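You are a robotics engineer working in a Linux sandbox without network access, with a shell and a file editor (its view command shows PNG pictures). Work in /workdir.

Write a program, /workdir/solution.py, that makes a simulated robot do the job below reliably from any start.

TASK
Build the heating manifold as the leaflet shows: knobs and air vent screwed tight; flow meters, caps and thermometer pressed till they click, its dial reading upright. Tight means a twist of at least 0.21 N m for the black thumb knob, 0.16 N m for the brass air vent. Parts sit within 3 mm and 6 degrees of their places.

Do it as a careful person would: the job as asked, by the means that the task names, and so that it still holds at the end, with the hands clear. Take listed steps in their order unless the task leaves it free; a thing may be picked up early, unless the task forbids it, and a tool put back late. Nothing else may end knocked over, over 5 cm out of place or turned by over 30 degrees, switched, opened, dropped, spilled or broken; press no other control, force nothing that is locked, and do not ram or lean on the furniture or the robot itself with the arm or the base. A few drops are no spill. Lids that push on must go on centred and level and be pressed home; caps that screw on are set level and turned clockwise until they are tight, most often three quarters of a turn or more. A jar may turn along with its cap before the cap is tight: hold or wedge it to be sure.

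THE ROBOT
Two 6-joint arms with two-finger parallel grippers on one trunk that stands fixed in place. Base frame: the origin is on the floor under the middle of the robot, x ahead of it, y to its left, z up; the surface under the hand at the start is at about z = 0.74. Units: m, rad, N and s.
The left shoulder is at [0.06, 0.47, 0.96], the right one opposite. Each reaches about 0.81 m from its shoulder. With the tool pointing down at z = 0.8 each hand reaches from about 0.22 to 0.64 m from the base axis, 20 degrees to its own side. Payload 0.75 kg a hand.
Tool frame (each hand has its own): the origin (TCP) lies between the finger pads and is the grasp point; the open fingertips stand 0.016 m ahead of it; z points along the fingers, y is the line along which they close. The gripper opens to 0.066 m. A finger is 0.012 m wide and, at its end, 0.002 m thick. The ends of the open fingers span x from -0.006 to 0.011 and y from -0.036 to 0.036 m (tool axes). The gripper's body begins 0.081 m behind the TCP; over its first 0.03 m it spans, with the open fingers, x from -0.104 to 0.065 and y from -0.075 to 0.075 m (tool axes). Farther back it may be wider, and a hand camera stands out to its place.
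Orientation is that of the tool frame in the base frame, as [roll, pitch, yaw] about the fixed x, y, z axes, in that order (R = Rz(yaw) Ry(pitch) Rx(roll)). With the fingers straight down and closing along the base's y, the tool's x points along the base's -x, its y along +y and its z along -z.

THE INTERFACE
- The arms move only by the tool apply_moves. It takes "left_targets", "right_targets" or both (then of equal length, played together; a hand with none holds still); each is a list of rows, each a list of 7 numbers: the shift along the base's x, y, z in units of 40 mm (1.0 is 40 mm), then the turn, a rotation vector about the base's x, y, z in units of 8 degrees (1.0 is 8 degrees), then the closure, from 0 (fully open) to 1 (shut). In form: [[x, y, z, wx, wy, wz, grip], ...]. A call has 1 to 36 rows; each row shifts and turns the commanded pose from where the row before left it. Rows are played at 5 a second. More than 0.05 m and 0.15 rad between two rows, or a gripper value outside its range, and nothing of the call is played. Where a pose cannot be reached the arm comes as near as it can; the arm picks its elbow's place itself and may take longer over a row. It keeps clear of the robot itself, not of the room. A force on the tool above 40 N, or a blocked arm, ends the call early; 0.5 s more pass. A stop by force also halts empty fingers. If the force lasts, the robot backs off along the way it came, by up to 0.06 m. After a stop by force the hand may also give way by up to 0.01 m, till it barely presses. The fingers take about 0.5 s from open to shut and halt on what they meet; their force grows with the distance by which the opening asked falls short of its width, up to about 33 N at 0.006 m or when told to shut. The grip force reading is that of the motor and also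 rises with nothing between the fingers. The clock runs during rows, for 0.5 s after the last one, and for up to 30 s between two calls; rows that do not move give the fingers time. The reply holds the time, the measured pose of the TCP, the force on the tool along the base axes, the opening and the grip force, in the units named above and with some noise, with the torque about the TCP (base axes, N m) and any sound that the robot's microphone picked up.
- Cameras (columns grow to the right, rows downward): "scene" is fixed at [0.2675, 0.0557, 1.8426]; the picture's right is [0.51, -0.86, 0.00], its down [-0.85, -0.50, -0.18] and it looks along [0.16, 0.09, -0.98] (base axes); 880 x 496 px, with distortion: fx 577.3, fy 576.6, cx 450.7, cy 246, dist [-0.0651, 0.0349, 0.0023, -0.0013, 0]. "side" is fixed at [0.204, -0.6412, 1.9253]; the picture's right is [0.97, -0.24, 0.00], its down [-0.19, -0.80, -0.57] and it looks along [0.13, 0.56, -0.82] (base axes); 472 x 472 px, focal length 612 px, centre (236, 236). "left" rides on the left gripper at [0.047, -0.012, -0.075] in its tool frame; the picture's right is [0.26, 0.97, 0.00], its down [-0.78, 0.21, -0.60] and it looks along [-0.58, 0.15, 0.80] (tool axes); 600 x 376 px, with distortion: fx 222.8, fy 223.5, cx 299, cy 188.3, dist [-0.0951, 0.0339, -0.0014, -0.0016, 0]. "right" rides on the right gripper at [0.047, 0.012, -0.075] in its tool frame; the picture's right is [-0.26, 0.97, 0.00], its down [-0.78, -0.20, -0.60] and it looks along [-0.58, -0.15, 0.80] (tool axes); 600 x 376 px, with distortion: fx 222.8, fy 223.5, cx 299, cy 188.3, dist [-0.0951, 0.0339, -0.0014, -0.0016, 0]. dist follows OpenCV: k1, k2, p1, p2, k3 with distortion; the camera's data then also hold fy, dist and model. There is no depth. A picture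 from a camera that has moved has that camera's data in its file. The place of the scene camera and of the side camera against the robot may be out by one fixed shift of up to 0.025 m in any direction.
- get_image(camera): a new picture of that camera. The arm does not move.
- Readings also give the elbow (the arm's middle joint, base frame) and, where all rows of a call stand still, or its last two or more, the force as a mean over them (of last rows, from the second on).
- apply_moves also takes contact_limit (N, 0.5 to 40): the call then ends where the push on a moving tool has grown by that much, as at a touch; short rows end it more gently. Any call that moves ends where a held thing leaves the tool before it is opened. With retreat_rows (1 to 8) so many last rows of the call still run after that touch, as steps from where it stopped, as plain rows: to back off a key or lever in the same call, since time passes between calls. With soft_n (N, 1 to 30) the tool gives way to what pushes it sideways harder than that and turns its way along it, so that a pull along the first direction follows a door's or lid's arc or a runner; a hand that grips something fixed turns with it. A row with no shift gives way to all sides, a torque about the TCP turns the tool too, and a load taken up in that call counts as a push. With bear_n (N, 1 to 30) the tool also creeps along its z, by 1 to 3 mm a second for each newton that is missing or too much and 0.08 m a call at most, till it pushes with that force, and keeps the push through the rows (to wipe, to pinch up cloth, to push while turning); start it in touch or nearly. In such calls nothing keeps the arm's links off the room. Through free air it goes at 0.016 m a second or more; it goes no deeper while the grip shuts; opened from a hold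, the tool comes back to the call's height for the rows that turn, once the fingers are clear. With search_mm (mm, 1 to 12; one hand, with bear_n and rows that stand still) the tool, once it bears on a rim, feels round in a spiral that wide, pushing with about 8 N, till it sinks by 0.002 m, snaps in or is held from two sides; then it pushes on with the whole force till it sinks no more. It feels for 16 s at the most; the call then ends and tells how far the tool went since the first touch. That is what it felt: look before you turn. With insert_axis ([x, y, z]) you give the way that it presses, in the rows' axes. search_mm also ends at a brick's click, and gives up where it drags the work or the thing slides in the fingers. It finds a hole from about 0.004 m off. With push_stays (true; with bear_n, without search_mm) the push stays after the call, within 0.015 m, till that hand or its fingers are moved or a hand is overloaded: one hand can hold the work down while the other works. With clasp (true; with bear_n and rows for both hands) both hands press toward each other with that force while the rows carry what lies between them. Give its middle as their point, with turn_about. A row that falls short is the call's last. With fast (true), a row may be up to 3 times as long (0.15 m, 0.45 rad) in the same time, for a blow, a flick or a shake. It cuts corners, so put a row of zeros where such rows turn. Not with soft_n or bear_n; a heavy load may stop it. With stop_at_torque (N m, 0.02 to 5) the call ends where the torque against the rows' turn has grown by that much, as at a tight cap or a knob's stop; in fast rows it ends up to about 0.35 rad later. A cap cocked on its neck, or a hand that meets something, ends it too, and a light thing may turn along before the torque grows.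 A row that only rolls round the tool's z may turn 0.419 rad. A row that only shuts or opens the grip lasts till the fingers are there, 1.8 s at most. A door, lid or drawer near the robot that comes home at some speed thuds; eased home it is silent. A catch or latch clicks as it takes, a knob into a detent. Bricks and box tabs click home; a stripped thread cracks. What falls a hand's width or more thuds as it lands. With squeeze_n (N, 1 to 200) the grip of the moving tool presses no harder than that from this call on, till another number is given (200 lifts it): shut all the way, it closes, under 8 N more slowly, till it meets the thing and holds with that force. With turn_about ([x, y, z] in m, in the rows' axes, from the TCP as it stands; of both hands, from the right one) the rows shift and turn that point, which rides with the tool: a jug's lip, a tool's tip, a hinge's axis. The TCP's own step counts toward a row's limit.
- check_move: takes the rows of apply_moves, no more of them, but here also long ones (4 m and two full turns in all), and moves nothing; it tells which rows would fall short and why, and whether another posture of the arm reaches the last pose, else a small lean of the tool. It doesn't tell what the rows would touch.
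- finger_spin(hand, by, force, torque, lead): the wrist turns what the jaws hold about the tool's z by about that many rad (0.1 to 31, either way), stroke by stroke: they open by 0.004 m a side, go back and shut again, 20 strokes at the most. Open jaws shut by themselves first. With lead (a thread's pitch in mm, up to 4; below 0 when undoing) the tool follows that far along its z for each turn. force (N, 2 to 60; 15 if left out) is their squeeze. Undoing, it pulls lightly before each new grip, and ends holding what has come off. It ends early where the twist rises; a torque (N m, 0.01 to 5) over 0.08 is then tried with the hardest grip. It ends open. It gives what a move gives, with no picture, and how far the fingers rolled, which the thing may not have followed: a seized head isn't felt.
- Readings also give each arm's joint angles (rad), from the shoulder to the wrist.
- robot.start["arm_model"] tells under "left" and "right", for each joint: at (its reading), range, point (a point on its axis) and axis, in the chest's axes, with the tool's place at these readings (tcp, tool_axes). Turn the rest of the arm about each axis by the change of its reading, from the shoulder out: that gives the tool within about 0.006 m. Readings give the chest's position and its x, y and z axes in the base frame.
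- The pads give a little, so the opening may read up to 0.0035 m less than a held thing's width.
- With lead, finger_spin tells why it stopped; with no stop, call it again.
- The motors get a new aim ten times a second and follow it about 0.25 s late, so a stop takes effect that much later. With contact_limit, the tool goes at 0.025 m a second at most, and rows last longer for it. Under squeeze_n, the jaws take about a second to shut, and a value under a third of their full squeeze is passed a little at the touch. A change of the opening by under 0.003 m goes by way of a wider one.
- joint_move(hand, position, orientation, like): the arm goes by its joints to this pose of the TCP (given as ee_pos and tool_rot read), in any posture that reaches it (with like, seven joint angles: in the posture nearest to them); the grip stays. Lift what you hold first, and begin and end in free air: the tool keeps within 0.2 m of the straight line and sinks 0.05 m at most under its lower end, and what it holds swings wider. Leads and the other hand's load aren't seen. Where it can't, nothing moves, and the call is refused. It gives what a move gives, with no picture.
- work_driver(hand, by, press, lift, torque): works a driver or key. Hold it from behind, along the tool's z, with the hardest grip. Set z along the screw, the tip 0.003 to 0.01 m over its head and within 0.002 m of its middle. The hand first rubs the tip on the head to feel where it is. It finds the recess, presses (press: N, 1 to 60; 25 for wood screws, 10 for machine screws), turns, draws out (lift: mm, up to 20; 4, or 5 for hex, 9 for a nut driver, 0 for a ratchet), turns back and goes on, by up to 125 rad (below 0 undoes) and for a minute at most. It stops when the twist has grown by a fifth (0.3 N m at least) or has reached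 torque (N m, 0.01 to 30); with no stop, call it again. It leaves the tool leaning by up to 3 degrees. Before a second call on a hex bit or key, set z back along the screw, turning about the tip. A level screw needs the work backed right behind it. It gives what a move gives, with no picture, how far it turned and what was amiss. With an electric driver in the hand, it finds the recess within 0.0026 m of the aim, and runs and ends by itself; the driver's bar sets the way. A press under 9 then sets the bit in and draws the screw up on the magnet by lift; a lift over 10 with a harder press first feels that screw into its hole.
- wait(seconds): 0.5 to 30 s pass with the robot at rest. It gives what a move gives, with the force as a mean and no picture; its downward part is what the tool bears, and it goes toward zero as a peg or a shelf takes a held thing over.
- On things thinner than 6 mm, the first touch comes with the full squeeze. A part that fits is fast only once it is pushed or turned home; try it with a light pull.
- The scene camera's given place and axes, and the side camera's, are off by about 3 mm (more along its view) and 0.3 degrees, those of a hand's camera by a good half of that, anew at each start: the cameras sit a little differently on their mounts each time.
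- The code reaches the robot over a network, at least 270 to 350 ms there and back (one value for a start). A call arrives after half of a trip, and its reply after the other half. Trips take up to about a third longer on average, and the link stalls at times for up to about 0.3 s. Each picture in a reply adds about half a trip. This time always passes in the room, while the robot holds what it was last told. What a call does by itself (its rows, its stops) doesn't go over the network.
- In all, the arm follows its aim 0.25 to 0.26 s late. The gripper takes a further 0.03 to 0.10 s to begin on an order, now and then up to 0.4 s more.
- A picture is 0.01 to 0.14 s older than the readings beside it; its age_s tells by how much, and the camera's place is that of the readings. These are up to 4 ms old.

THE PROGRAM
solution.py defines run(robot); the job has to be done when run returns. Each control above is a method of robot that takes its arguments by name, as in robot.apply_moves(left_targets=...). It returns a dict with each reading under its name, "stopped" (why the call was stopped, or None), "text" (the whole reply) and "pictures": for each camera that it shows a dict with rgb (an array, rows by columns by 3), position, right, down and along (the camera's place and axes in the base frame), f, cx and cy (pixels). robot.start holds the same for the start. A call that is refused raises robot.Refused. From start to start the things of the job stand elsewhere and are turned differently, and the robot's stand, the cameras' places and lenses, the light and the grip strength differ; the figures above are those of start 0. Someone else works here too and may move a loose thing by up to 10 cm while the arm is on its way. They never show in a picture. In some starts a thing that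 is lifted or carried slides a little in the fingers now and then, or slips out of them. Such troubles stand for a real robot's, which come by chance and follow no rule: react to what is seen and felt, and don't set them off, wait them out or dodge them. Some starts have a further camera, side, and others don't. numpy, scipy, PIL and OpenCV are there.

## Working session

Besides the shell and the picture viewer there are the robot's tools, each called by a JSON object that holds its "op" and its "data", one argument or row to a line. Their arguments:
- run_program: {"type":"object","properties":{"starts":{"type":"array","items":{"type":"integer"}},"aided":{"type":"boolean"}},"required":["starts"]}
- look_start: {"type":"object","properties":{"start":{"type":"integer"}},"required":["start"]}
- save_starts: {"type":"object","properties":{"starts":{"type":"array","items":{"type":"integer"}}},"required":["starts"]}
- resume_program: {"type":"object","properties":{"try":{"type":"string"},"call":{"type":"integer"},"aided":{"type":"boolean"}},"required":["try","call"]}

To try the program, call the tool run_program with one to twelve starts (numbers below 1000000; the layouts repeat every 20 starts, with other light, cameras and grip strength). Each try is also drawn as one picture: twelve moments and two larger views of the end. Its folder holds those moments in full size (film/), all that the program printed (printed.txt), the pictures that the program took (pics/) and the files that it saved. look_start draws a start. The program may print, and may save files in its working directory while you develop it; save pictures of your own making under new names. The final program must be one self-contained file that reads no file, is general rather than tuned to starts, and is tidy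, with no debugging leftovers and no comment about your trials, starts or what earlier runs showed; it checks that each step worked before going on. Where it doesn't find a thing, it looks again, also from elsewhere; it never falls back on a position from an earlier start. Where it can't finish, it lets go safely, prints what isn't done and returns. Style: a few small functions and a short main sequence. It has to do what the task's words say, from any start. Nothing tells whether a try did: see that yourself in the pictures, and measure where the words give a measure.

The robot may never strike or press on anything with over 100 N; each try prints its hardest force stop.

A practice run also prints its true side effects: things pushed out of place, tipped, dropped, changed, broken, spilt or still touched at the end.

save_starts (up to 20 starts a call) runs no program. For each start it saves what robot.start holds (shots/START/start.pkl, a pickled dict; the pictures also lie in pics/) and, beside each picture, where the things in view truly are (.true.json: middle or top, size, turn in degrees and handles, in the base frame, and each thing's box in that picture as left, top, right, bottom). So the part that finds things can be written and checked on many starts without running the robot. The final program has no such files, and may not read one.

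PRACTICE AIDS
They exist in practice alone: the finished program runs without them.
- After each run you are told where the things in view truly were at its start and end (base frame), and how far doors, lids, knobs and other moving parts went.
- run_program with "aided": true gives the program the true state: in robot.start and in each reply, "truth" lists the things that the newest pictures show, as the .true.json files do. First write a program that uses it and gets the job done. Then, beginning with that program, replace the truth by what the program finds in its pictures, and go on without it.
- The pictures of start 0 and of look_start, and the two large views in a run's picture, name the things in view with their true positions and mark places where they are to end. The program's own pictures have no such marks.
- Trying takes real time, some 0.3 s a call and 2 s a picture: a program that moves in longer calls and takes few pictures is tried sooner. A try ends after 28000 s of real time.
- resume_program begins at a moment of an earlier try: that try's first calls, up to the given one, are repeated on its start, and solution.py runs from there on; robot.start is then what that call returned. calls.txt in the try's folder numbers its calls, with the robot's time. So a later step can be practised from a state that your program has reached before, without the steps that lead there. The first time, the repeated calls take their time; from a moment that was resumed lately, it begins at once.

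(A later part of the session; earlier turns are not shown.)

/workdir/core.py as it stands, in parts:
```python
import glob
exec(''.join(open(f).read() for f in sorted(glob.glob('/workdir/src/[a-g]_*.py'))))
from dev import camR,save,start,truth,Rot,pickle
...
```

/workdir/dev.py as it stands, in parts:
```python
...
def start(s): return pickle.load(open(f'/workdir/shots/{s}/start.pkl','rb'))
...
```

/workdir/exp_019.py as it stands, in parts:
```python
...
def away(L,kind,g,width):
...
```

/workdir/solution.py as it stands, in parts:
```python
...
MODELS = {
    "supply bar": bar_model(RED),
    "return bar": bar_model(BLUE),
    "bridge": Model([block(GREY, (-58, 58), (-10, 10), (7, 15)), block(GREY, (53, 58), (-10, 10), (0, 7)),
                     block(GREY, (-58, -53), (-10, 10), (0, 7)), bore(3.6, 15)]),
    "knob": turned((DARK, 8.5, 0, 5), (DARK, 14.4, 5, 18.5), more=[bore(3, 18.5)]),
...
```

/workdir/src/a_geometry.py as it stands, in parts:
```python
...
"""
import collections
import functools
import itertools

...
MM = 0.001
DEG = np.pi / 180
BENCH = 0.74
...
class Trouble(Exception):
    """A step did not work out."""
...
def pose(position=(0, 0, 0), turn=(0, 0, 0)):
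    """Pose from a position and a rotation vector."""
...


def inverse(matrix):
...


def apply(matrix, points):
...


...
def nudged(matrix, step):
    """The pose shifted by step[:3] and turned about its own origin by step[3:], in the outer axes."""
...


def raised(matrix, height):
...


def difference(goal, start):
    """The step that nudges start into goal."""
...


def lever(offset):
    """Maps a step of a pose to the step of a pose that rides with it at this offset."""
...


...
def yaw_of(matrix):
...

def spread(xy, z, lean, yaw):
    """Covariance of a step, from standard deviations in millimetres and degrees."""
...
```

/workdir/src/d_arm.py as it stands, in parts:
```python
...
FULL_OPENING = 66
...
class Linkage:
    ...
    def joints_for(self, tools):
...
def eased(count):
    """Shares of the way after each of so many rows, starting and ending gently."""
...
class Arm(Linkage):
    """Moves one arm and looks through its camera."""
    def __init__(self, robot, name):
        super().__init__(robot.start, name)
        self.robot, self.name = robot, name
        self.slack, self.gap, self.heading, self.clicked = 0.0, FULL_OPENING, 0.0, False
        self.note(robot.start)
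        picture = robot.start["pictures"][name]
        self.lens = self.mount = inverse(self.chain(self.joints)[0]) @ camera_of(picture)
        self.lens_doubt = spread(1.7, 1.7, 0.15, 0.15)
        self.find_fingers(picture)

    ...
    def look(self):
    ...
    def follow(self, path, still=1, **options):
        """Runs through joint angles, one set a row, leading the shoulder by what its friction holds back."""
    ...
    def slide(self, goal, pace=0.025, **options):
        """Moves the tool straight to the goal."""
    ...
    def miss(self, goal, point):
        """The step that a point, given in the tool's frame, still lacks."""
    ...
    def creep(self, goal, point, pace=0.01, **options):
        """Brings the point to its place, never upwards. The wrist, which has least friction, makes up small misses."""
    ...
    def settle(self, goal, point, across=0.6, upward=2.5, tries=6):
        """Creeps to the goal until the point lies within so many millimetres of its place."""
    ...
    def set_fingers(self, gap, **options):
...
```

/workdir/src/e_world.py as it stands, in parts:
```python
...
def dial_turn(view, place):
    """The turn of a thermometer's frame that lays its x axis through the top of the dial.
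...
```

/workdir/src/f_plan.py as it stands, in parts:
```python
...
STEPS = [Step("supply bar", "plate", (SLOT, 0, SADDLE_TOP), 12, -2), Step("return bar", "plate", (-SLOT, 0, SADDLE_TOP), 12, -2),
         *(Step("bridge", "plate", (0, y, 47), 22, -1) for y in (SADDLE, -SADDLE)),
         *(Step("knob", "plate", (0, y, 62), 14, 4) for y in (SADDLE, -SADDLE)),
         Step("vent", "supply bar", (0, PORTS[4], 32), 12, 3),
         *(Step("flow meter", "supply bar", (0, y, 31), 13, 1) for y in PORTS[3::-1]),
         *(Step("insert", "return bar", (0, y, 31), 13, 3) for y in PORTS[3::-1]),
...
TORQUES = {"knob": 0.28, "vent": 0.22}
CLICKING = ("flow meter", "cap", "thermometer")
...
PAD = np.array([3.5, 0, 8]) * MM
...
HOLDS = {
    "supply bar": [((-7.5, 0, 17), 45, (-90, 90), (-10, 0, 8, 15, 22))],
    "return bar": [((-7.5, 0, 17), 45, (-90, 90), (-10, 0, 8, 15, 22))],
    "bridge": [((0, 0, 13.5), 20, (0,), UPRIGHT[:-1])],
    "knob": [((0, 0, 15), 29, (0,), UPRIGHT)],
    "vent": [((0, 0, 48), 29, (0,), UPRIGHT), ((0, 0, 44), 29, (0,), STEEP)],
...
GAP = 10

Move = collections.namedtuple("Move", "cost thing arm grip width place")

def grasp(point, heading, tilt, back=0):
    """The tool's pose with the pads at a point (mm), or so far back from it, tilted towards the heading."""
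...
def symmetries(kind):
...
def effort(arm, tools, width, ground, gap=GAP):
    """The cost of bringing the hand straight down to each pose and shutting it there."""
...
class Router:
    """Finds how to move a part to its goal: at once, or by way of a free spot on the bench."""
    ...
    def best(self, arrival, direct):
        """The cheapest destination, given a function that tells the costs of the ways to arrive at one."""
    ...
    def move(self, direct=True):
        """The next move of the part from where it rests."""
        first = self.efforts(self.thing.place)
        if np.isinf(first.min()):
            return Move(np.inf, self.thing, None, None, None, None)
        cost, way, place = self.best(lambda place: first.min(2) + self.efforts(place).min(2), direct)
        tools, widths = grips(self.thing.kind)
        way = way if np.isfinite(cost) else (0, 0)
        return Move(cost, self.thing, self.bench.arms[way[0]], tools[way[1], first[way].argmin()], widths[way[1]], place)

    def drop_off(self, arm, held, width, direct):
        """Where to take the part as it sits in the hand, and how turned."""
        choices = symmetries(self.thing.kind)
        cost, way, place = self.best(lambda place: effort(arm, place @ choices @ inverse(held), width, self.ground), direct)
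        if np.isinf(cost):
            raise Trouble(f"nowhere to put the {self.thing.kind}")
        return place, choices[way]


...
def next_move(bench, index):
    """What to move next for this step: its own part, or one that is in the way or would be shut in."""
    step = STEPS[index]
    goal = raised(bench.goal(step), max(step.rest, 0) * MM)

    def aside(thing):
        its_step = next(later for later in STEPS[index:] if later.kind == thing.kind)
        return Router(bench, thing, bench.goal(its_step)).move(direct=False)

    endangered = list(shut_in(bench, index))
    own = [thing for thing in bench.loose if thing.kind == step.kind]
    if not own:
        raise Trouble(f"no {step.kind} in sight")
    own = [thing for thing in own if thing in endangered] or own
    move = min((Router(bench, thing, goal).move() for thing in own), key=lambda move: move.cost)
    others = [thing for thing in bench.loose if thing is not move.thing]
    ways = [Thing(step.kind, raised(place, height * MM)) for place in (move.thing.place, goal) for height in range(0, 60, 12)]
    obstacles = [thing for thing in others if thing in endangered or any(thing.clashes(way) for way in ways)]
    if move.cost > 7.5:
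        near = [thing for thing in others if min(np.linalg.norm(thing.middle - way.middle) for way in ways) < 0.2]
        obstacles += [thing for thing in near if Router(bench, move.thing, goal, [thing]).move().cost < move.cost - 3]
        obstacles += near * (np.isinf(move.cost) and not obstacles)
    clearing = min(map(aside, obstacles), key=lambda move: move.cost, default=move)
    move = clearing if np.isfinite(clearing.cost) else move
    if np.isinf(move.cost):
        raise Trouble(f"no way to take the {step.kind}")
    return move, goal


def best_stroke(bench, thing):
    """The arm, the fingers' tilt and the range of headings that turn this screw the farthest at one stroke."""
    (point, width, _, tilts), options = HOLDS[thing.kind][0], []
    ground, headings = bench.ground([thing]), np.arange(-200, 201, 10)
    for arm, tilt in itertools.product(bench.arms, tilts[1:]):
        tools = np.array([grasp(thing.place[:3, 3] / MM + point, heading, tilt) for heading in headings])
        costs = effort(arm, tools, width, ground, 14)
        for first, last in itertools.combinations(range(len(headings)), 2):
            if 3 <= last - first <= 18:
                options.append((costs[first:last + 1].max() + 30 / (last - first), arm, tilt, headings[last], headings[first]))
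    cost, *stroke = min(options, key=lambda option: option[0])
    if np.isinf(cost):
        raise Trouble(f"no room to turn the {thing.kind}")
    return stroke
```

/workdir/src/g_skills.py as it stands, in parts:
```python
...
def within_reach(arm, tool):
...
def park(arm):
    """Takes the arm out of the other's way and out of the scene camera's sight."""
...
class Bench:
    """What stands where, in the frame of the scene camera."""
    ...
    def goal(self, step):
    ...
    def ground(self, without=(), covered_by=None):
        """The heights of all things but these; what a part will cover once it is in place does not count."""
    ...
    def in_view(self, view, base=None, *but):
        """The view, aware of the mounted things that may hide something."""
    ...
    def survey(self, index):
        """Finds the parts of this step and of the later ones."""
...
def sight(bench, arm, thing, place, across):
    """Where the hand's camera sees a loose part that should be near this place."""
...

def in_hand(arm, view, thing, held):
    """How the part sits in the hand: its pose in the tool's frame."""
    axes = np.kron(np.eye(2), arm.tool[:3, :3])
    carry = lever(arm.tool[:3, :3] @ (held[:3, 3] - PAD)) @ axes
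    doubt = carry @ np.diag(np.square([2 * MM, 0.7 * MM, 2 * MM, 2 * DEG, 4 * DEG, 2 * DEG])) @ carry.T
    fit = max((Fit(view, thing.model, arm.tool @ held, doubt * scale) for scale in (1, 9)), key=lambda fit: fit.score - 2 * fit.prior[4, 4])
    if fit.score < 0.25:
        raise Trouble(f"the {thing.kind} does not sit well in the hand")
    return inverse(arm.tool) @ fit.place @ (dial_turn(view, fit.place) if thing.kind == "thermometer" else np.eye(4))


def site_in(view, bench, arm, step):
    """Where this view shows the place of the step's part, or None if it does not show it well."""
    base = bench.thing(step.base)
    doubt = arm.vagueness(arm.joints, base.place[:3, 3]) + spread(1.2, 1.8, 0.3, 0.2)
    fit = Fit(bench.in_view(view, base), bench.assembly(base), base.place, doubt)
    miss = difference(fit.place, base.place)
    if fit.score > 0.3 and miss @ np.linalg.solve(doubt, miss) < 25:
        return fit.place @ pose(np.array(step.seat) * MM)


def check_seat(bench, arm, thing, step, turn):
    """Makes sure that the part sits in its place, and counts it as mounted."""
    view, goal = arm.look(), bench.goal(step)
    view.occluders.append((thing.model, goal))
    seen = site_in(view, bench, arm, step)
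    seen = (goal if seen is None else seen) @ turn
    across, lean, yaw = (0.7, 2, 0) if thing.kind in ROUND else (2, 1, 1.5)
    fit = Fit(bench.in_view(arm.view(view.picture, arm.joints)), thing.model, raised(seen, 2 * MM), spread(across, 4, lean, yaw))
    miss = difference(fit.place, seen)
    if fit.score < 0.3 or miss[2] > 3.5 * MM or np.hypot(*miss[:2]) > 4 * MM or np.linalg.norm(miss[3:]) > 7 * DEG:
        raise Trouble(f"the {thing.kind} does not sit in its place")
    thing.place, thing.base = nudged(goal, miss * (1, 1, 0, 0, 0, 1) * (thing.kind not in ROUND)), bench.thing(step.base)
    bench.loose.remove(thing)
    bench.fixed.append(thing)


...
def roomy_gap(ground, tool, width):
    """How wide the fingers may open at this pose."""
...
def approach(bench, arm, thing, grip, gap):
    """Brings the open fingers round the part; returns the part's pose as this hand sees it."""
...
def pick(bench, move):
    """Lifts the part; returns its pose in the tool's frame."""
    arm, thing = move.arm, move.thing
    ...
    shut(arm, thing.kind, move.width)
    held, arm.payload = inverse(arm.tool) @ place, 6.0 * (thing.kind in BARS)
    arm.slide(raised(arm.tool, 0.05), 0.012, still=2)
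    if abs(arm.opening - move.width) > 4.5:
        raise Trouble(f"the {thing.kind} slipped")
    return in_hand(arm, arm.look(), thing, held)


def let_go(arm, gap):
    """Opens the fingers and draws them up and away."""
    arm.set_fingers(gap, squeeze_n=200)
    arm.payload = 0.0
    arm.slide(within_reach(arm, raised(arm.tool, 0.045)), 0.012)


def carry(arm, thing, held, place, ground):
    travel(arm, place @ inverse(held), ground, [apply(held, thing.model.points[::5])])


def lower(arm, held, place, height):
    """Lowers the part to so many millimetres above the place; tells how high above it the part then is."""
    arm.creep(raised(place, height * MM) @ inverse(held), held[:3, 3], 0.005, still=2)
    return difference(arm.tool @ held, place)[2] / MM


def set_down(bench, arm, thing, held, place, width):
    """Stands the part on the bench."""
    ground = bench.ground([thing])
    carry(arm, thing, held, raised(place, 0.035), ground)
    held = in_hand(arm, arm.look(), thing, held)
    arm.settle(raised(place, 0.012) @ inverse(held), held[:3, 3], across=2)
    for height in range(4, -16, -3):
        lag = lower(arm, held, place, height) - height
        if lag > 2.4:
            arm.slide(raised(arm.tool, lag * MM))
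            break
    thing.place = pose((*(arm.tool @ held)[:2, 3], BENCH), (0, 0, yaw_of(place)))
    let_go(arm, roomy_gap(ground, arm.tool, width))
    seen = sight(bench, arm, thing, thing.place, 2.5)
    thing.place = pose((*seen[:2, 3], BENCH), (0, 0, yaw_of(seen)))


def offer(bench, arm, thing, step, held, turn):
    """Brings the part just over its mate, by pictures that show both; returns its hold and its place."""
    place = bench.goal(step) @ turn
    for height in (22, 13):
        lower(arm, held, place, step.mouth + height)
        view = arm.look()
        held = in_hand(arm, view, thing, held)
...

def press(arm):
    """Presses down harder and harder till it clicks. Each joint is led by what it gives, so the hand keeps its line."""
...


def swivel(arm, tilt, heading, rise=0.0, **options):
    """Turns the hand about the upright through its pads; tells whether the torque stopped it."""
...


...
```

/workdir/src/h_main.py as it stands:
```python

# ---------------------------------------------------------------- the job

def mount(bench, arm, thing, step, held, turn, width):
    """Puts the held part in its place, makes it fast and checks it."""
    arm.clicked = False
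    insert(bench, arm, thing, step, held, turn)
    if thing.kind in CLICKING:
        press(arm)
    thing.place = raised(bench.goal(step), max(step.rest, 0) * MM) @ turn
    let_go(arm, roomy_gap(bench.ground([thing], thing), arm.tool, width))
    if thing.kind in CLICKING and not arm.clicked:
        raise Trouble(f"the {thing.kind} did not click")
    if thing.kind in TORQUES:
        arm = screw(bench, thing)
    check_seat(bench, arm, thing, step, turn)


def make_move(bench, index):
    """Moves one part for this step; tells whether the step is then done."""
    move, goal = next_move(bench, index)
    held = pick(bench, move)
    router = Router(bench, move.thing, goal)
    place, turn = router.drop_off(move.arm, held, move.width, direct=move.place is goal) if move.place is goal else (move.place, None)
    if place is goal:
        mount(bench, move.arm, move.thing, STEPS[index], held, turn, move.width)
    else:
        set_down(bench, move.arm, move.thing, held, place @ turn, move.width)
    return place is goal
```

```bash
cd /workdir && python3 - <<'EOF'
import re
def sub(path, old, new, count=1):
    s=open(path).read(); assert s.count(old)>=1, (path, old); open(path,'w').write(s.replace(old,new,count))
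sub('src/a_geometry.py','import collections\n','import collections\nimport contextlib\n')
f='src/f_plan.py'
sub(f,'"cost thing arm grip width place"','"cost thing router arm grip width direct"')
sub(f,'return Move(np.inf, self.thing, None, None, None, None)\n        cost, way, place = self.best(','return Move(np.inf, self.thing, self, None, None, None, direct)\n        cost, way, _ = self.best(')
sub(f,'''        way = way if np.isfinite(cost) else (0, 0)
        return Move(cost, self.thing, self.bench.arms[way[0]], tools[way[1], first[way].argmin()], widths[way[1]], place)''',
'''        way = way if np.isfinite(cost) else (0, 0)
        return Move(cost, self.thing, self, self.bench.arms[way[0]], tools[way[1], first[way].argmin()], widths[way[1]], direct)''')
sub(f,'    return move, goal\n','    return move\n')
g='src/g_skills.py'
s=open(g).read()
i=s.index('def swivel(')
s=s[:i]+'''def swivel(arm, angle, rise=0.0, **options):
    """Turns the hand about the upright through its pads; tells whether the torque stopped it."""
    pads, shares = pose(apply(arm.tool, PAD)), eased(int(abs(angle) / 8) + 1)
    tools = [pads @ pose((0, 0, rise * share), (0, 0, angle * share * DEG)) @ inverse(pads) @ arm.tool for share in shares]
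    return arm.follow(arm.joints_for(tools), **options)


def screw(bench, thing):
    """Turns the part clockwise, stroke by stroke, till two strokes running meet the torque; returns the arm."""
    (point, width, *_), stops = HOLDS[thing.kind][0], 0
    arm, tilt, heading, stroke = best_stroke(bench, thing)
    thing.place, grip = pose(thing.place[:3, 3]), grasp(point, heading, tilt)
    place = approach(bench, arm, thing, grip, width + 14)
    for _ in range(3600 // stroke + 3):
        shut(arm, thing.kind, width)
        stopped = swivel(arm, -stroke, still=2, stop_at_torque=TORQUES[thing.kind])
        turn = (30 - yaw_of(arm.tool @ inverse(grip)) / DEG) % 360 - 30
        stops = stops + 1 if stopped and (not stops or turn < 25) else 0
        if stops == 2:
            swivel(arm, -10, still=2)
            let_go(arm, width + 14)
            return arm
        arm.set_fingers(width + 14)
        swivel(arm, turn, (place @ grip)[2, 3] + 3 * MM - arm.tool[2, 3])
        fit = Fit(bench.in_view(arm.look()), thing.model, place, spread(1.5, 1, 0.3, 0))
        if fit.score < 0.3:
            raise Trouble(f"the {thing.kind} is off its thread")
        place = pose(fit.place[:3, 3])
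        arm.settle(place @ grip, PAD, across=1.5, upward=3.5, tries=3)
    raise Trouble(f"the {thing.kind} does not get tight")
'''
open(g,'w').write(s)
sub(f,'''    """The arm, the fingers' tilt and the range of headings that turn this screw the farthest at one stroke."""''','''    """The arm, the fingers' tilt and heading, and the angle that turn this screw the farthest at one stroke."""''')
sub(f,'arm, tilt, headings[last], headings[first]))','arm, tilt, headings[last], 10 * (last - first)))')
sub(g,'''    held, arm.payload = inverse(arm.tool) @ place, 6.0 * (thing.kind in BARS)
    arm.slide(raised(arm.tool, 0.05), 0.012, still=2)
    if abs(arm.opening - move.width) > 4.5:
        raise Trouble(f"the {thing.kind} slipped")
    return in_hand(arm, arm.look(), thing, held)
''','''    arm.move, arm.held, arm.payload = move, inverse(arm.tool) @ place, 6.0 * (thing.kind in BARS)
    arm.slide(within_reach(arm, raised(arm.tool, 0.05)), 0.012, still=2)
    if abs(arm.opening - move.width) > 4.5:
        raise Trouble(f"the {thing.kind} slipped")
    check_hold(arm)
''')
sub(g,'''    """Lifts the part; returns its pose in the tool's frame."""''','''    """Lifts the part."""''')
s=open(g).read()
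a=s.index('def in_hand(');b=s.index('def site_in(')
s=s[:a]+'''def check_hold(arm):
    """Learns from a picture how the part sits in the hand; returns the view."""
    view, thing, tool = arm.look(), arm.move.thing, arm.tool
    carry = lever(tool[:3, :3] @ (arm.held[:3, 3] - PAD)) @ np.kron(np.eye(2), tool[:3, :3])
    doubt = carry @ np.diag(np.square([2 * MM, 0.7 * MM, 2 * MM, 2 * DEG, 4 * DEG, 2 * DEG])) @ carry.T
    near, far = (Fit(view, thing.model, tool @ arm.held, doubt * scale) for scale in (1, 9))
    fit = far if far.score > near.score + 0.08 else near
    if fit.score < 0.25:
        raise Trouble(f"the {thing.kind} does not sit well in the hand")
    arm.held = inverse(tool) @ fit.place @ (dial_turn(view, fit.place) if thing.kind == "thermometer" else np.eye(4))
    view.occluders.append((thing.model, fit.place))
    return view


'''+s[b:]
a=s.index('def let_go(');b=s.index('def press(')
s=s[:a]+'''def let_go(arm, gap):
    """Opens the fingers and draws them up and away."""
    arm.set_fingers(gap, squeeze_n=200)
    arm.move, arm.payload = None, 0.0
    arm.slide(within_reach(arm, raised(arm.tool, 0.045)), 0.012)


def carry(bench, arm, place):
    thing = arm.move.thing
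    travel(arm, place @ inverse(arm.held), bench.ground([thing]), [apply(arm.held, thing.model.points[::5])])


def lower(arm, place, height):
    """Lowers the part to so many millimetres above the place; tells how high above it the part then is."""
    arm.creep(raised(place, height * MM) @ inverse(arm.held), arm.held[:3, 3], 0.005, still=2)
    return difference(arm.tool @ arm.held, place)[2] / MM


def set_down(bench, arm, place):
    """Stands the part on the bench."""
    thing, width = arm.move.thing, arm.move.width
    carry(bench, arm, raised(place, 0.035))
    with contextlib.suppress(Trouble):
        check_hold(arm)
    arm.settle(raised(place, 0.012) @ inverse(arm.held), arm.held[:3, 3], across=2)
    for height in range(4, -16, -3):
        lag = lower(arm, place, height) - height
        if lag > 2.4:
            arm.slide(raised(arm.tool, lag * MM))
            break
    thing.place = pose((*(arm.tool @ arm.held)[:2, 3], BENCH), (0, 0, yaw_of(place)))
    let_go(arm, roomy_gap(bench.ground([thing]), arm.tool, width))
    seen = sight(bench, arm, thing, thing.place, 2.5)
    thing.place = pose((*seen[:2, 3], BENCH), (0, 0, yaw_of(seen)))


def offer(bench, arm, step, turn):
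    """Brings the part just over its mate, by pictures that show both; returns its place as this hand sees it."""
    place = bench.goal(step) @ turn
    for height in (22, 13):
        lower(arm, place, step.mouth + height)
        seen = site_in(check_hold(arm), bench, arm, step)
        place = place if seen is None else seen @ turn
    return place


def insert(bench, arm, step, turn):
    """Lowers the part onto its mate; where it does not go in, looks again and tries a little to the side."""
    carry(bench, arm, raised(bench.goal(step) @ turn, (step.mouth + 40) * MM))
    for shift in [(0, 0), (0, 0), (0, 2), (0, -2), (2, 0), (-2, 0)]:
        place = nudged(offer(bench, arm, step, turn), np.r_[shift, 0, 0, 0, 0] * MM)
        arm.settle(raised(place, (step.mouth + 7) * MM) @ inverse(arm.held), arm.held[:3, 3])
        lower(arm, place, step.mouth + 2)
        if lower(arm, place, step.mouth - 7) < step.mouth - 2.5:
            lower(arm, place, step.rest)
            return
        arm.slide(within_reach(arm, raised(arm.tool, 0.05)), 0.012)
    raise Trouble(f"the {step.kind} does not go in")


'''+s[b:]
s=s.replace('def check_seat(bench, arm, thing, step, turn):','def check_seat(bench, arm, thing, step):')
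s=s.replace('''    seen = (goal if seen is None else seen) @ turn
''','''    seen = goal if seen is None else seen
''')
open(g,'w').write(s)
sub('src/d_arm.py','''        self.slack, self.gap, self.heading, self.clicked = 0.0, FULL_OPENING, 0.0, False
''','''        self.slack, self.gap, self.clicked = 0.0, FULL_OPENING, False
        self.move = self.held = None
''')
open('src/h_main.py','w').write('''

# ---------------------------------------------------------------- the job

MOVES_PER_TRY, TRIES_PER_STEP = 8, 8


def mount(bench, arm, step, turn):
    """Puts the held part in its place and, if it is one that clicks, presses it home."""
    thing, width, arm.clicked = arm.move.thing, arm.move.width, False
    insert(bench, arm, step, turn)
    arm.move, thing.place = None, raised(bench.goal(step), max(step.rest, 0) * MM) @ turn
    if thing.kind in CLICKING:
        press(arm)
    let_go(arm, roomy_gap(bench.ground([thing], thing), arm.tool, width))
    if thing.kind in CLICKING and not arm.clicked:
        raise Trouble(f"the {thing.kind} did not click")


def bring(bench, index):
    """Moves parts till the step's own is in its place; returns that part and the arm that brought it."""
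    for _ in range(MOVES_PER_TRY):
        move = next_move(bench, index)
        pick(bench, move)
        place, turn = move.router.drop_off(move.arm, move.direct)
        if place is move.router.goal:
            mount(bench, move.arm, STEPS[index], turn)
            return move.thing, move.arm
        set_down(bench, move.arm, place @ turn)
    raise Trouble("the parts keep getting in the way")


def do_step(bench, index):
    step = STEPS[index]
    if step.kind in TORQUES:
        begun = [thing for thing in bench.loose if thing.kind == step.kind and thing.upright
                 and np.linalg.norm(difference(thing.place, bench.goal(step))[:3] * (2, 2, 1)) < 9 * MM]
        thing = begun[0] if begun else bring(bench, index)[0]
        arm = screw(bench, thing)
    else:
        thing, arm = bring(bench, index)
    check_seat(bench, arm, thing, step)


def free_hands(bench):
    """Stands on the bench what a hand still holds, and takes both hands clear."""
    for arm in bench.arms:
        with contextlib.suppress(Trouble, bench.robot.Refused):
            if arm.move and abs(arm.opening - arm.move.width) < 4.5:
                place, turn = arm.move.router.drop_off(arm, direct=False)
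                set_down(bench, arm, place @ turn)
        with contextlib.suppress(Trouble, bench.robot.Refused):
            if not arm.gap:
                let_go(arm, min(arm.opening + GAP, FULL_OPENING))
            park(arm)


def see_through(bench, index):
    """Does a step and tells whether it worked. After trouble it looks over the whole bench again and tries anew."""
    for attempt in range(TRIES_PER_STEP):
        try:
            if attempt or not index:
                bench.survey(index)
            do_step(bench, index)
            return True
        except (Trouble, bench.robot.Refused) as trouble:
            print(f"Step {index + 1}, {STEPS[index].kind}: {trouble}")
            free_hands(bench)
    return False


def run(robot):
    bench = Bench(robot)
    for index in range(len(STEPS)):
        if not see_through(bench, index):
            print("Not done:", ", ".join(step.kind for step in STEPS[index:]))
            return
    free_hands(bench)
    print("The manifold is built.")
''')
sub(f,'''    def drop_off(self, arm, held, width, direct):''','''    def drop_off(self, arm, direct):''')
sub(f,'''        choices = symmetries(self.thing.kind)
        cost, way, place = self.best(lambda place: effort(arm, place @ choices @ inverse(held), width, self.ground), direct)''','''        choices, grip = symmetries(self.thing.kind), inverse(arm.held)
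        cost, way, place = self.best(lambda place: effort(arm, place @ choices @ grip, arm.move.width, self.ground), direct)''')
EOF
cat > devwrap.py <<'EOF'


# ======================= development wrapper (not part of the final program)
import pickle,time,traceback
_txt=open('log.txt','w');EVENTS=[];_depth=[0];QUIET=[0]
class Spy:
    def __init__(s,robot):
        s._r=robot;s.start=robot.start;s.Refused=robot.Refused;s.n=0;s.clock=0;s.calls=[];s.truths=[]
        for c,p in s.start['pictures'].items(): p['no']=(0,c)
    def __getattr__(s,name):
        f=getattr(s._r,name)
        def call(**kw):
            try: r=f(**kw)
            except s.Refused as e: say('REFUSED',name,e);raise
            s.n+=1;s.clock=r.get('clock',s.clock)
            for c,p in r.get('pictures',{}).items(): p['no']=(s.n,c)
            s.calls.append((s.n,name,kw,{k:v for k,v in r.items() if k not in('pictures',)}))
            if name!='get_image':
                extra=[l for l in r['text'].split('\n') if not l.startswith(('left_','right_','clock','chest','left joints','right joints')) and 'so far' not in l]
                if extra or r['stopped']: say('  !!',name,r['stopped'],'|',' | '.join(extra))
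            return r
        return call
SPY=[None]
def say(*a):
    s=SPY[0];_txt.write('%4d %5.0f '%((s.n,s.clock) if s else (0,0))+'  '*_depth[0]+' '.join(map(str,a))+'\n');_txt.flush()
def mm(T):
    z=T[:3,2];return '(%.1f %.1f %.1f|%.1f %.1f y%.1f)'%(*(T[:3,3]*1000),np.degrees(np.arcsin(z[0])),np.degrees(np.arcsin(z[1])),yaw_of(T)/DEG)
def st(d): return '[%.1f %.1f %.1f|%.1f %.1f %.1f]'%(*(d[:3]*1000),*(d[3:]/DEG))
def show(x):
    if isinstance(x,np.ndarray) and x.shape==(4,4): return mm(x)
    if isinstance(x,Thing): return x.kind+mm(x.place)
    if isinstance(x,Arm): return x.name[0].upper()
    if isinstance(x,Move): return 'Move(%.1f %s %s tilt%.0f w%s %s)'%(x.cost,show(x.thing),show(x.arm),np.degrees(np.arccos(np.clip(-(x.thing.place@x.grip)[2,2],-1,1))) if x.grip is not None else 0,x.width,'own' if x.direct else 'aside')
    if isinstance(x,Step): return '%s@%s'%(x.kind,x.seat)
    if isinstance(x,float): return '%.4g'%x
    if isinstance(x,(int,str,bool,np.bool_,np.integer)) or x is None: return str(x)
    if isinstance(x,tuple) and len(x)<6: return ','.join(show(y) for y in x)
    return ''
def state(arm):
    r=SPY[0].calls[-1][3] if SPY[0].calls else {}
    for c in SPY[0].calls[::-1]:
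        if arm.name+'_ft_force' in c[3]: r=c[3];break
    return 'w%.1f F%s'%(arm.opening,np.round(r.get(arm.name+'_mean force',r.get(arm.name+'_ft_force',0)),0).astype(int))
def traced(f,name,head=True,after=None):
    def g(*a,**k):
        line=name+' '+' '.join(filter(None,map(show,a)))
        if head: say(line)
        _depth[0]+=1;t=time.process_time()
        try: r=f(*a,**k)
        except Trouble as e:
            _depth[0]-=1
            if not hasattr(e,'said'): e.said=1;say('TROUBLE in',name,':',e)
            raise
        except BaseException: _depth[0]-=1;raise
        _depth[0]-=1;t=time.process_time()-t
        tail=(show(r) if r is not None else '')+(' '+after(*a) if after else '')+(' cpu%.0f'%t if t>3 else '')
        if not head: say(line,'->',tail)
        elif tail: say('  ->',tail)
        return r
    return g
_Fit=Fit
class Fit(_Fit):
    def __init__(s,view,model,guess,prior):
        super().__init__(view,model,guess,prior)
        if QUIET[0]: return
        kind=next((k for k,m in MODELS.items() if m is model),None)
        if kind is None and len(model.solids)==10: return
        if kind is None: ASSEMBLIES.setdefault(len(model.solids),model.solids)
        EVENTS.append(dict(n=SPY[0].n,no=view.picture.get('no'),camera=view.camera,kind=kind or len(model.solids),guess=guess,prior=prior,place=s.place,score=s.score,share=s.share,
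                           occ=[(next((k for k,m in MODELS.items() if m is mo),None) or ('f',round(2000*np.abs(mo.corners[:,1]).min())),pl) for mo,pl in view.occluders]))
        say('fit#%d'%(len(EVENTS)-1),kind or 'assembly','%.2f/%.2f'%(s.score,s.share),st(difference(s.place,guess)))
ASSEMBLIES={};SURVEYS=[]
_find=find
def find(views,wanted,known,foreign,hints=()):
    QUIET[0]=1;t=time.process_time();before=[(h.kind,h.place.copy()) for h in hints]
    try: found=_find(views,wanted,known,foreign,hints)
    finally: QUIET[0]=0
    SURVEYS.append(dict(n=SPY[0].n,views=[(v.picture['no'],v.camera,[(next((k for k,m in MODELS.items() if m is mo),'f'),pl) for mo,pl in v.occluders]) for v in views],wanted=wanted,
                        known=[(k.kind,k.place,k.base and k.base.kind) for k in known],foreign=foreign,hints=before,found=[(f.kind,f.place,f.score) for f in found],scenery=BENCHES[0].scenery,errors=[a.errors for a in BENCHES[0].arms]))
    say('found %d of %d, cpu %.0f'%(len(found),len(wanted),time.process_time()-t))
    for f in found:
        if not any(k==f.kind and np.linalg.norm(p[:3,3]-f.place[:3,3])<0.005 for k,p in before): say('   ',show(f),'%.2f'%f.score)
    return found
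BENCHES=[]
_binit=Bench.__init__
def _init(s,robot): BENCHES.append(s);_binit(s,robot)
Bench.__init__=_init
for _n in 'do_step pick set_down mount insert offer screw check_seat free_hands approach'.split(): globals()[_n]=traced(globals()[_n],_n)
next_move=traced(next_move,'next_move',False);best_stroke=(lambda f:lambda *a:(lambda r:(say('stroke',show(tuple(r))),r)[1])(f(*a)))(best_stroke)
travel=traced(travel,'travel',False,lambda arm,goal,*a:st(difference(goal,arm.tool)))
lower=traced(lower,'lower',False,lambda arm,place,h:st(difference(arm.tool@arm.held,place))+state(arm))
shut=traced(shut,'shut',False,lambda arm,*a:state(arm));let_go=traced(let_go,'let_go',False);press=traced(press,'press',False,lambda arm:state(arm)+' clicked %s'%arm.clicked)
swivel=traced(swivel,'swivel',False,lambda arm,*a:mm(arm.tool)+state(arm))
Arm.settle=traced(Arm.settle,'settle',False,lambda arm,goal,point,*a:st(arm.miss(goal,point)))
Bench.survey=traced(Bench.survey,'survey');Router.drop_off=traced(Router.drop_off,'drop_off',False)
_run=run
def run(robot):
    SPY[0]=robot=Spy(robot);t=time.time()
    try: MAIN(robot)
    except Exception: traceback.print_exc(file=_txt);print(traceback.format_exc()[-600:])
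    finally:
        _txt.flush();print('calls',robot.n,'clock %.0f'%robot.clock,'real %.0f cpu %.0f'%(time.time()-t,time.process_time()))
        pickle.dump(dict(events=EVENTS,assemblies=ASSEMBLIES,surveys=SURVEYS,calls=robot.calls,start={k:v for k,v in robot.start.items() if k!='pictures'}),open('log.pkl','wb'))
MAIN=_run
EOF
cat > exp.py <<'EOF'
def MAIN(robot):
    bench=Bench(robot);bench.survey(0)
    print(len(bench.loose),'loose')
EOF
cat > mk.sh <<'EOF'
#!/bin/sh
# mk.sh final | dev | exp
cd /workdir
case "$1" in
 final) cat src/[a-h]_*.py > solution.py;;
 dev) cat src/[a-h]_*.py devwrap.py > solution.py;;
 exp) cat src/[a-h]_*.py devwrap.py exp.py > solution.py;;
esac
python3 -c "import ast;ast.parse(open('solution.py').read())"
EOF
sed -i 's/src\/\[a-g\]/src\/[a-h]/' core.py
sh mk.sh exp; python3 -m pyflakes solution.py 2>&1 | head; ls runs/020_start101/pics | sed -n 9,14p; cat runs/020_start101/pics/012_left.json
```

```text
python3.13: No module named pyflakes
007_scene.json
007_scene.png
008_side.json
008_side.png
012_left.json
012_left.png
{"position": [0.2313, 0.4073, 0.977], "right": [-0.253, 0.9671, 0.0244], "down": [0.8256, 0.2027, 0.5266], "along": [0.5044, 0.1534, -0.8497], "f": 222.8, "cx": 299.0, "cy": 188.3, "fy": 223.5, "dist": [-0.0951, 0.0339, -0.0014, -0.0016, 0], "model": "radial", "age_s": 0.041}
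```

{"op": "run_program", "data": {
  "starts": [120,121,122,123,124,125,126,127,128,129],
  "aided": true
}}

```text
start 120: the simulator could not run this start; take another

start 121: the program ran to its end; ended at 131 s after 37 calls; force stops 0; side effects: none; picture: runs/021_start121/film.png
truly, at the start (base frame, m): red-banded supply bar middle [0.372, 0.01, 0.762], turned 92.0 degrees; blue-banded return bar middle [0.227, 0.042, 0.762], turned 88.0 degrees; clamp bridge middle [0.434, -0.172, 0.747], turned 106.0 degrees; clamp bridge middle [0.568, -0.112, 0.747], turned -17.0 degrees; brass valve insert middle [0.462, 0.216, 0.754], turned 87.0 degrees; brass valve insert middle [0.584, 0.334, 0.754], turned -177.0 degrees; brass valve insert middle [0.367, 0.18, 0.754], turned -12.0 degrees; brass valve insert middle [0.309, 0.182, 0.754], turned -111.0 degrees; black thumb knob middle [0.384, -0.319, 0.749], turned 87.0 degrees; black thumb knob middle [0.607, 0.031, 0.749], turned -157.0 degrees; flow meter middle [0.214, 0.266, 0.769], turned 23.0 degrees; blue valve cap middle [0.312, -0.167, 0.757], turned -35.0 degrees; flow meter middle [0.304, 0.091, 0.769], turned 135.0 degrees; blue valve cap middle [0.684, -0.187, 0.757], turned -162.0 degrees; flow meter middle [0.515, 0.413, 0.769], turned -92.0 degrees; blue valve cap middle [0.454, -0.262, 0.757], turned -171.0 degrees
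truly, at the end (base frame, m): red-banded supply bar middle [0.372, 0.01, 0.762], turned 92.0 degrees; blue-banded return bar middle [0.227, 0.042, 0.762], turned 88.0 degrees; clamp bridge middle [0.434, -0.172, 0.747], turned 106.0 degrees; clamp bridge middle [0.568, -0.112, 0.747], turned -17.0 degrees; brass valve insert middle [0.462, 0.216, 0.754], turned 87.0 degrees; brass valve insert middle [0.584, 0.334, 0.754], turned -177.0 degrees; brass valve insert middle [0.367, 0.18, 0.754], turned -12.0 degrees; brass valve insert middle [0.309, 0.182, 0.754], turned -111.0 degrees; black thumb knob middle [0.384, -0.319, 0.749], turned 87.0 degrees; black thumb knob middle [0.607, 0.031, 0.749], turned -157.0 degrees; flow meter middle [0.214, 0.266, 0.769], turned 23.0 degrees; blue valve cap middle [0.312, -0.167, 0.757], turned -35.0 degrees; flow meter middle [0.304, 0.091, 0.769], turned 135.0 degrees; blue valve cap middle [0.684, -0.187, 0.757], turned -162.0 degrees; flow meter middle [0.515, 0.413, 0.769], turned -92.0 degrees; blue valve cap middle [0.454, -0.262, 0.757], turned -171.0 degrees
20 loose
calls 37 clock 131 real 1090 cpu 139

start 122: the simulator could not run this start; take another

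start 123: the simulator could not run this start; take another

start 124: the simulator could not run this start; take another

start 125: the simulator could not run this start; take another

start 126: the simulator could not run this start; take another

start 127: the simulator could not run this start; take another

start 128: the simulator could not run this start; take another

start 129: the simulator could not run this start; take another
```

```bash
cd /workdir; ls -d runs/021*; for d in runs/021*; do echo $d; ls $d | tr '\n' ' '; echo; tail -2 $d/log.txt 2>/dev/null; done; cat runs/021_start121/log.txt; free -m; dmesg 2>/dev/null | tail -5; ps aux --sort=-rss | head -5 | cut -c1-200
```

```text
runs/021_start120
runs/021_start121
runs/021_start122
runs/021_start123
runs/021_start124
runs/021_start125
runs/021_start126
runs/021_start127
runs/021_start128
runs/021_start129
runs/021_start120
log.txt pics printed.txt solution.py 
  36   113   fit#27 assembly 0.67/0.45 [0.4 -0.2 0.2|0.0 -0.0 -0.1]
  37   122   travel L (9.3 226.6 1008.0|-0.0 -0.0 y79.0) ->  [-1.6 -0.6 -1.4|-0.2 -0.5 -0.2]
runs/021_start121
calls.txt film film.png log.pkl log.txt pics printed.txt solution.py 
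  37   131       flow meter(208.4 275.6 740.0|0.0 -0.1 y0.0) 0.40
  37   131   ->  cpu138
runs/021_start122
log.txt pics printed.txt solution.py 
  36   109   fit#27 assembly 0.62/0.38 [2.3 0.6 2.2|-0.1 -0.3 -0.0]
  37   116   travel L (9.3 226.6 1008.0|-0.0 -0.0 y79.0) ->  [-2.7 0.7 -0.7|-0.1 -0.6 0.1]
runs/021_start123
log.txt pics printed.txt solution.py 
  36   111   fit#27 assembly 0.61/0.43 [0.9 0.1 0.8|-0.1 -0.1 0.0]
  37   118   travel L (9.3 226.6 1008.0|-0.0 -0.0 y79.0) ->  [-0.3 0.7 0.6|-0.5 -0.4 0.0]
runs/021_start124
log.txt pics printed.txt solution.py 
  36   117   fit#27 assembly 0.64/0.39 [1.9 0.7 1.7|-0.0 -0.2 -0.0]
  37   125   travel L (9.3 226.6 1008.0|-0.0 -0.0 y79.0) ->  [-1.7 2.2 0.5|-0.3 -0.7 -0.2]
runs/021_start125
log.txt pics printed.txt solution.py 
  36   111   fit#27 assembly 0.51/0.40 [1.3 0.2 1.4|-0.0 -0.2 0.0]
  37   118   travel L (9.3 226.6 1008.0|-0.0 -0.0 y79.0) ->  [-1.1 -0.4 -0.9|-0.3 -0.7 -0.2]
runs/021_start126
log.txt pics printed.txt solution.py 
  36   109   fit#27 assembly 0.60/0.40 [1.2 1.4 0.3|0.1 -0.1 0.0]
  37   116   travel L (9.3 226.6 1008.0|-0.0 -0.0 y79.0) ->  [-0.6 3.3 1.3|-0.3 -0.7 0.1]
runs/021_start127
log.txt pics printed.txt solution.py 
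  36   117   fit#27 assembly 0.55/0.40 [1.4 -0.6 1.3|-0.1 -0.1 0.1]
  37   126   travel L (9.3 226.6 1008.0|-0.0 -0.0 y79.0) ->  [0.7 1.7 -2.9|-0.4 -0.5 -0.2]
runs/021_start128
log.txt pics printed.txt solution.py 
  36   122   fit#27 assembly 0.46/0.40 [1.6 1.1 0.9|0.0 -0.1 0.1]
  37   131   travel L (9.3 226.6 1008.0|-0.0 -0.0 y79.0) ->  [-0.9 0.6 -0.1|-0.5 -0.7 -0.3]
runs/021_start129
log.txt pics printed.txt solution.py 
  36   116   fit#27 assembly 0.63/0.42 [1.5 -0.5 2.5|-0.1 -0.2 0.1]
  37   123   travel L (9.3 226.6 1008.0|-0.0 -0.0 y79.0) ->  [-2.9 0.5 2.0|-0.1 -0.4 -0.2]
   0     0 survey 0
   1     6   travel R (9.3 -226.6 1008.0|-0.0 0.0 y-79.0) ->  [-1.8 2.5 -5.8|0.4 -0.9 0.2]
   2    12   travel L (9.3 226.6 1008.0|-0.0 -0.0 y79.0) ->  [-0.9 -0.5 -4.6|-0.2 -0.5 -0.3]
   3    12   fit#0 plate 0.70/1.00 [-5.7 -2.4 17.9|0.1 -0.0 -0.1]
   3    12   fit#1 plate 0.64/1.00 [-5.3 -2.3 16.6|0.1 -0.1 -0.2]
   3    12   fit#2 plate 0.17/1.00 [-7.5 5.6 -15.5|-0.2 0.0 -1.0]
   3    12   fit#3 plate 0.20/1.00 [-14.4 6.2 -12.7|-0.1 0.0 -4.0]
   3    12   fit#4 plate 0.16/1.00 [0.2 0.3 7.4|-0.1 0.0 -4.5]
   3    12   fit#5 plate 0.16/1.00 [0.2 0.6 6.9|-0.1 0.0 -4.4]
   3    12   fit#6 plate 0.12/1.00 [-2.5 2.9 0.7|0.0 0.0 -1.2]
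   3    12   fit#7 plate 0.12/1.00 [-2.8 0.9 -0.9|0.0 0.0 -1.5]
   3    12   fit#8 plate 0.11/1.00 [-3.4 0.1 -3.3|0.0 0.0 -1.2]
   3    12   fit#9 plate 0.11/1.00 [-4.9 0.6 -13.2|-0.0 -0.0 -0.5]
   3    12   fit#10 plate 0.15/1.00 [2.2 -0.4 0.7|0.0 -0.0 -1.2]
   3    12   fit#11 plate 0.14/1.00 [2.3 -3.6 -0.5|0.0 -0.0 -1.3]
   4    24   travel R (380.8 -49.0 918.6|9.6 11.4 y-130.0) ->  [3.1 0.2 11.4|0.8 -0.6 -0.2]
   5    24   fit#12 assembly 0.55/0.83 [6.6 -11.1 -2.4|-0.6 -0.3 0.7]
   6    29   travel R (440.1 -88.7 918.6|1.3 14.9 y-95.0) ->  [0.3 -0.5 -2.8|-0.5 -0.8 0.4]
   7    29   fit#13 assembly 0.58/1.00 [-0.4 0.3 -1.2|0.0 0.2 -0.1]
   8    34   travel R (570.6 -150.0 918.7|20.0 0.0 y180.0) ->  [1.1 -2.6 4.5|2.1 -0.1 -0.6]
   9    34   fit#14 assembly 0.00/0.00 [0.0 0.0 0.0|0.0 0.0 0.0]
  10    41   travel R (450.0 -349.4 918.7|0.0 20.0 y-90.0) ->  [0.2 0.4 -9.1|-0.9 -2.2 -0.1]
  11    41   fit#15 assembly 0.50/1.00 [-1.9 1.5 -4.1|-0.3 0.5 0.1]
  12    46   travel R (407.6 -245.8 917.3|5.0 -8.6 y-60.0) ->  [0.8 2.1 0.7|-0.6 -0.2 -0.2] cpu6
  13    46   fit#16 assembly 0.52/0.45 [3.2 0.6 0.9|0.1 -0.1 -0.3]
  14    51   travel R (250.0 -245.2 917.3|-0.0 -10.0 y-90.0) ->  [-0.8 0.1 -6.6|0.9 0.6 -0.2]
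  15    51   fit#17 assembly 0.47/0.54 [2.1 2.0 3.5|0.3 -0.3 0.0]
  16    58   travel R (214.8 -100.0 917.3|-10.0 0.0 y180.0) ->  [1.4 -0.3 3.3|1.9 0.2 0.0]
  17    58   fit#18 assembly 0.50/0.42 [0.1 0.9 1.3|0.0 -0.1 0.2]
  18    67   travel R (9.3 -226.6 1008.0|-0.0 0.0 y-79.0) ->  [-2.0 -3.6 -3.9|0.5 -1.0 -0.3]
  19    74   travel L (381.0 219.2 918.6|11.4 -9.6 y140.0) ->  [2.3 -2.0 4.4|-0.3 -0.3 0.3]
  20    74   fit#19 assembly 0.64/0.67 [12.8 -15.3 4.8|-0.7 -1.6 0.6]
  21    81   travel L (470.0 229.4 918.7|0.0 -20.0 y90.0) ->  [1.6 -0.4 2.5|0.3 -1.3 -0.1]
  22    81   fit#20 assembly 0.62/1.00 [-2.0 -0.6 1.3|-0.2 0.4 -0.0]
  23    88   travel L (530.5 99.7 918.7|17.2 -9.8 y150.0) ->  [-0.8 1.6 8.8|-2.1 -0.4 0.4]
  24    88   fit#21 assembly 0.61/0.34 [0.7 -2.1 2.7|-0.4 -0.3 0.2]
  25    95   travel L (534.2 352.4 917.3|-8.6 -5.0 y-150.0) ->  [-0.0 2.1 -5.1|-1.4 -0.1 -0.6]
  26    95   fit#22 assembly 0.00/0.00 [0.0 0.0 0.0|0.0 0.0 0.0]
  27   100   travel L (492.4 404.2 917.3|-5.0 -8.6 y-120.0) ->  [1.8 0.3 -5.2|-0.9 0.3 0.4]
  28   100   fit#23 assembly 0.00/0.00 [0.0 0.0 0.0|0.0 0.0 0.0]
  29   105   travel L (532.4 401.4 918.3|4.3 2.5 y-150.0) ->  [-0.2 0.2 2.4|0.9 -0.5 0.1]
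  30   105   fit#24 assembly 0.00/0.00 [0.0 0.0 0.0|0.0 0.0 0.0]
  31   111   travel L (294.2 347.6 917.3|-8.6 5.0 y150.0) ->  [-1.4 -0.1 -9.5|1.0 -0.1 -0.0]
  32   111   fit#25 assembly 0.67/0.51 [1.0 -0.5 0.6|0.0 -0.3 -0.2]
  33   117   travel L (252.8 350.0 918.3|5.0 0.0 y180.0) ->  [0.9 -0.4 -1.8|-0.1 -0.0 0.2]
  34   117   fit#26 assembly 0.00/0.00 [0.0 0.0 0.0|0.0 0.0 0.0]
  35   122   travel L (212.8 250.0 918.3|5.0 0.0 y180.0) ->  [0.1 0.0 3.5|-0.4 0.0 -0.3]
  36   122   fit#27 assembly 0.61/0.40 [2.1 -0.6 2.6|-0.1 -0.3 -0.1]
  37   131   travel L (9.3 226.6 1008.0|-0.0 -0.0 y79.0) ->  [-1.9 0.4 -1.1|-0.3 -0.5 0.3]
  37   131   found 21 of 21, cpu 86
  37   131       rack(393.0 305.0 740.1|-0.5 -0.2 y-0.2) 0.70
  37   131       return bar(213.1 52.3 740.0|-0.1 0.1 y178.3) 0.57
  37   131       supply bar(357.9 20.4 740.0|0.0 -0.2 y-177.9) 0.53
  37   131       bridge(562.9 -102.8 740.0|-0.2 0.1 y73.0) 0.75
  37   131       bridge(427.0 -162.3 740.0|0.0 -0.1 y15.7) 0.71
  37   131       thermometer(540.8 231.9 740.2|-0.2 0.1 y40.7) 0.82
  37   131       cap(282.4 -238.0 740.1|-0.1 -0.0 y-0.0) 0.80
  37   131       knob(601.2 39.9 740.0|-0.0 0.0 y-0.0) 0.77
  37   131       cap(680.0 -178.6 739.9|-0.1 0.0 y0.0) 0.75
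  37   131       cap(447.7 -252.3 740.0|-0.1 -0.0 y-0.0) 0.73
  37   131       insert(577.6 343.8 740.1|-0.0 -0.1 y-0.0) 0.69
  37   131       vent(346.4 391.7 740.2|-0.1 -0.2 y-0.0) 0.66
  37   131       cap(306.0 -157.2 740.1|-0.0 -0.0 y-0.0) 0.65
  37   131       flow meter(351.7 451.0 740.1|-0.1 -0.3 y-0.0) 0.64
  37   131       insert(456.9 225.7 740.1|-0.0 -0.0 y-0.0) 0.64
  37   131       insert(362.1 189.8 740.1|-0.0 0.1 y0.0) 0.63
  37   131       insert(303.1 192.0 740.1|-0.0 0.0 y0.0) 0.63
  37   131       flow meter(508.6 422.0 740.1|-0.1 -0.0 y-0.0) 0.57
  37   131       knob(376.6 -308.8 740.0|-0.1 -0.0 y0.0) 0.56
  37   131       flow meter(298.1 100.2 740.0|0.0 0.1 y0.0) 0.52
  37   131       flow meter(208.4 275.6 740.0|0.0 -0.1 y0.0) 0.40
  37   131   ->  cpu138
               total        used        free      shared  buff/cache   available
Mem:            3987         261        3827          13          45        3725
Swap:              0           0           0
USER       PID %CPU %MEM    VSZ   RSS TTY      STAT START   TIME COMMAND
root         1  0.3  0.3  68304 13752 ?        S<Ll 17:16   0:46 /process_api --firecracker-init --addr 0.0.0.0:2024 --max-ws-buffer-size 32768 --block-local-connections --log-vsock-port 5002 --contro
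agent    17842  0.0  0.1   7112  4236 ?        R    20:48   0:00 ps aux --sort=-rss
agent    17844  0.0  0.0   7696  3352 ?        S    20:48   0:00 cut -c1-200
```

{"op": "save_starts", "data": {
  "starts": [120,121,122,123,124,125,126,127,128,129,130,131,132,133,134,135,136,137,138,139]
}}

```text
shots/120: start.pkl, pics/000_scene.true.json, pics/000_right.true.json, pics/000_left.true.json, pics/000_side.true.json
shots/121: start.pkl, pics/000_scene.true.json, pics/000_right.true.json, pics/000_left.true.json, pics/000_side.true.json
shots/122: start.pkl, pics/000_scene.true.json, pics/000_right.true.json, pics/000_left.true.json, pics/000_side.true.json
shots/123: start.pkl, pics/000_scene.true.json, pics/000_right.true.json, pics/000_left.true.json, pics/000_side.true.json
shots/124: start.pkl, pics/000_scene.true.json, pics/000_right.true.json, pics/000_left.true.json, pics/000_side.true.json
shots/125: start.pkl, pics/000_scene.true.json, pics/000_right.true.json, pics/000_left.true.json, pics/000_side.true.json
shots/126: start.pkl, pics/000_scene.true.json, pics/000_right.true.json, pics/000_left.true.json, pics/000_side.true.json
shots/127: start.pkl, pics/000_scene.true.json, pics/000_right.true.json, pics/000_left.true.json, pics/000_side.true.json
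shots/128: start.pkl, pics/000_scene.true.json, pics/000_right.true.json, pics/000_left.true.json, pics/000_side.true.json
shots/129: start.pkl, pics/000_scene.true.json, pics/000_right.true.json, pics/000_left.true.json, pics/000_side.true.json
shots/130: start.pkl, pics/000_scene.true.json, pics/000_right.true.json, pics/000_left.true.json, pics/000_side.true.json
shots/131: start.pkl, pics/000_scene.true.json, pics/000_right.true.json, pics/000_left.true.json, pics/000_side.true.json
shots/132: start.pkl, pics/000_scene.true.json, pics/000_right.true.json, pics/000_left.true.json, pics/000_side.true.json
shots/133: start.pkl, pics/000_scene.true.json, pics/000_right.true.json, pics/000_left.true.json, pics/000_side.true.json
shots/134: start.pkl, pics/000_scene.true.json, pics/000_right.true.json, pics/000_left.true.json, pics/000_side.true.json
shots/135: start.pkl, pics/000_scene.true.json, pics/000_right.true.json, pics/000_left.true.json, pics/000_side.true.json
shots/136: start.pkl, pics/000_scene.true.json, pics/000_right.true.json, pics/000_left.true.json, pics/000_side.true.json
shots/137: start.pkl, pics/000_scene.true.json, pics/000_right.true.json, pics/000_left.true.json, pics/000_side.true.json
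shots/138: start.pkl, pics/000_scene.true.json, pics/000_right.true.json, pics/000_left.true.json, pics/000_side.true.json
shots/139: start.pkl, pics/000_scene.true.json, pics/000_right.true.json, pics/000_left.true.json, pics/000_side.true.json
```

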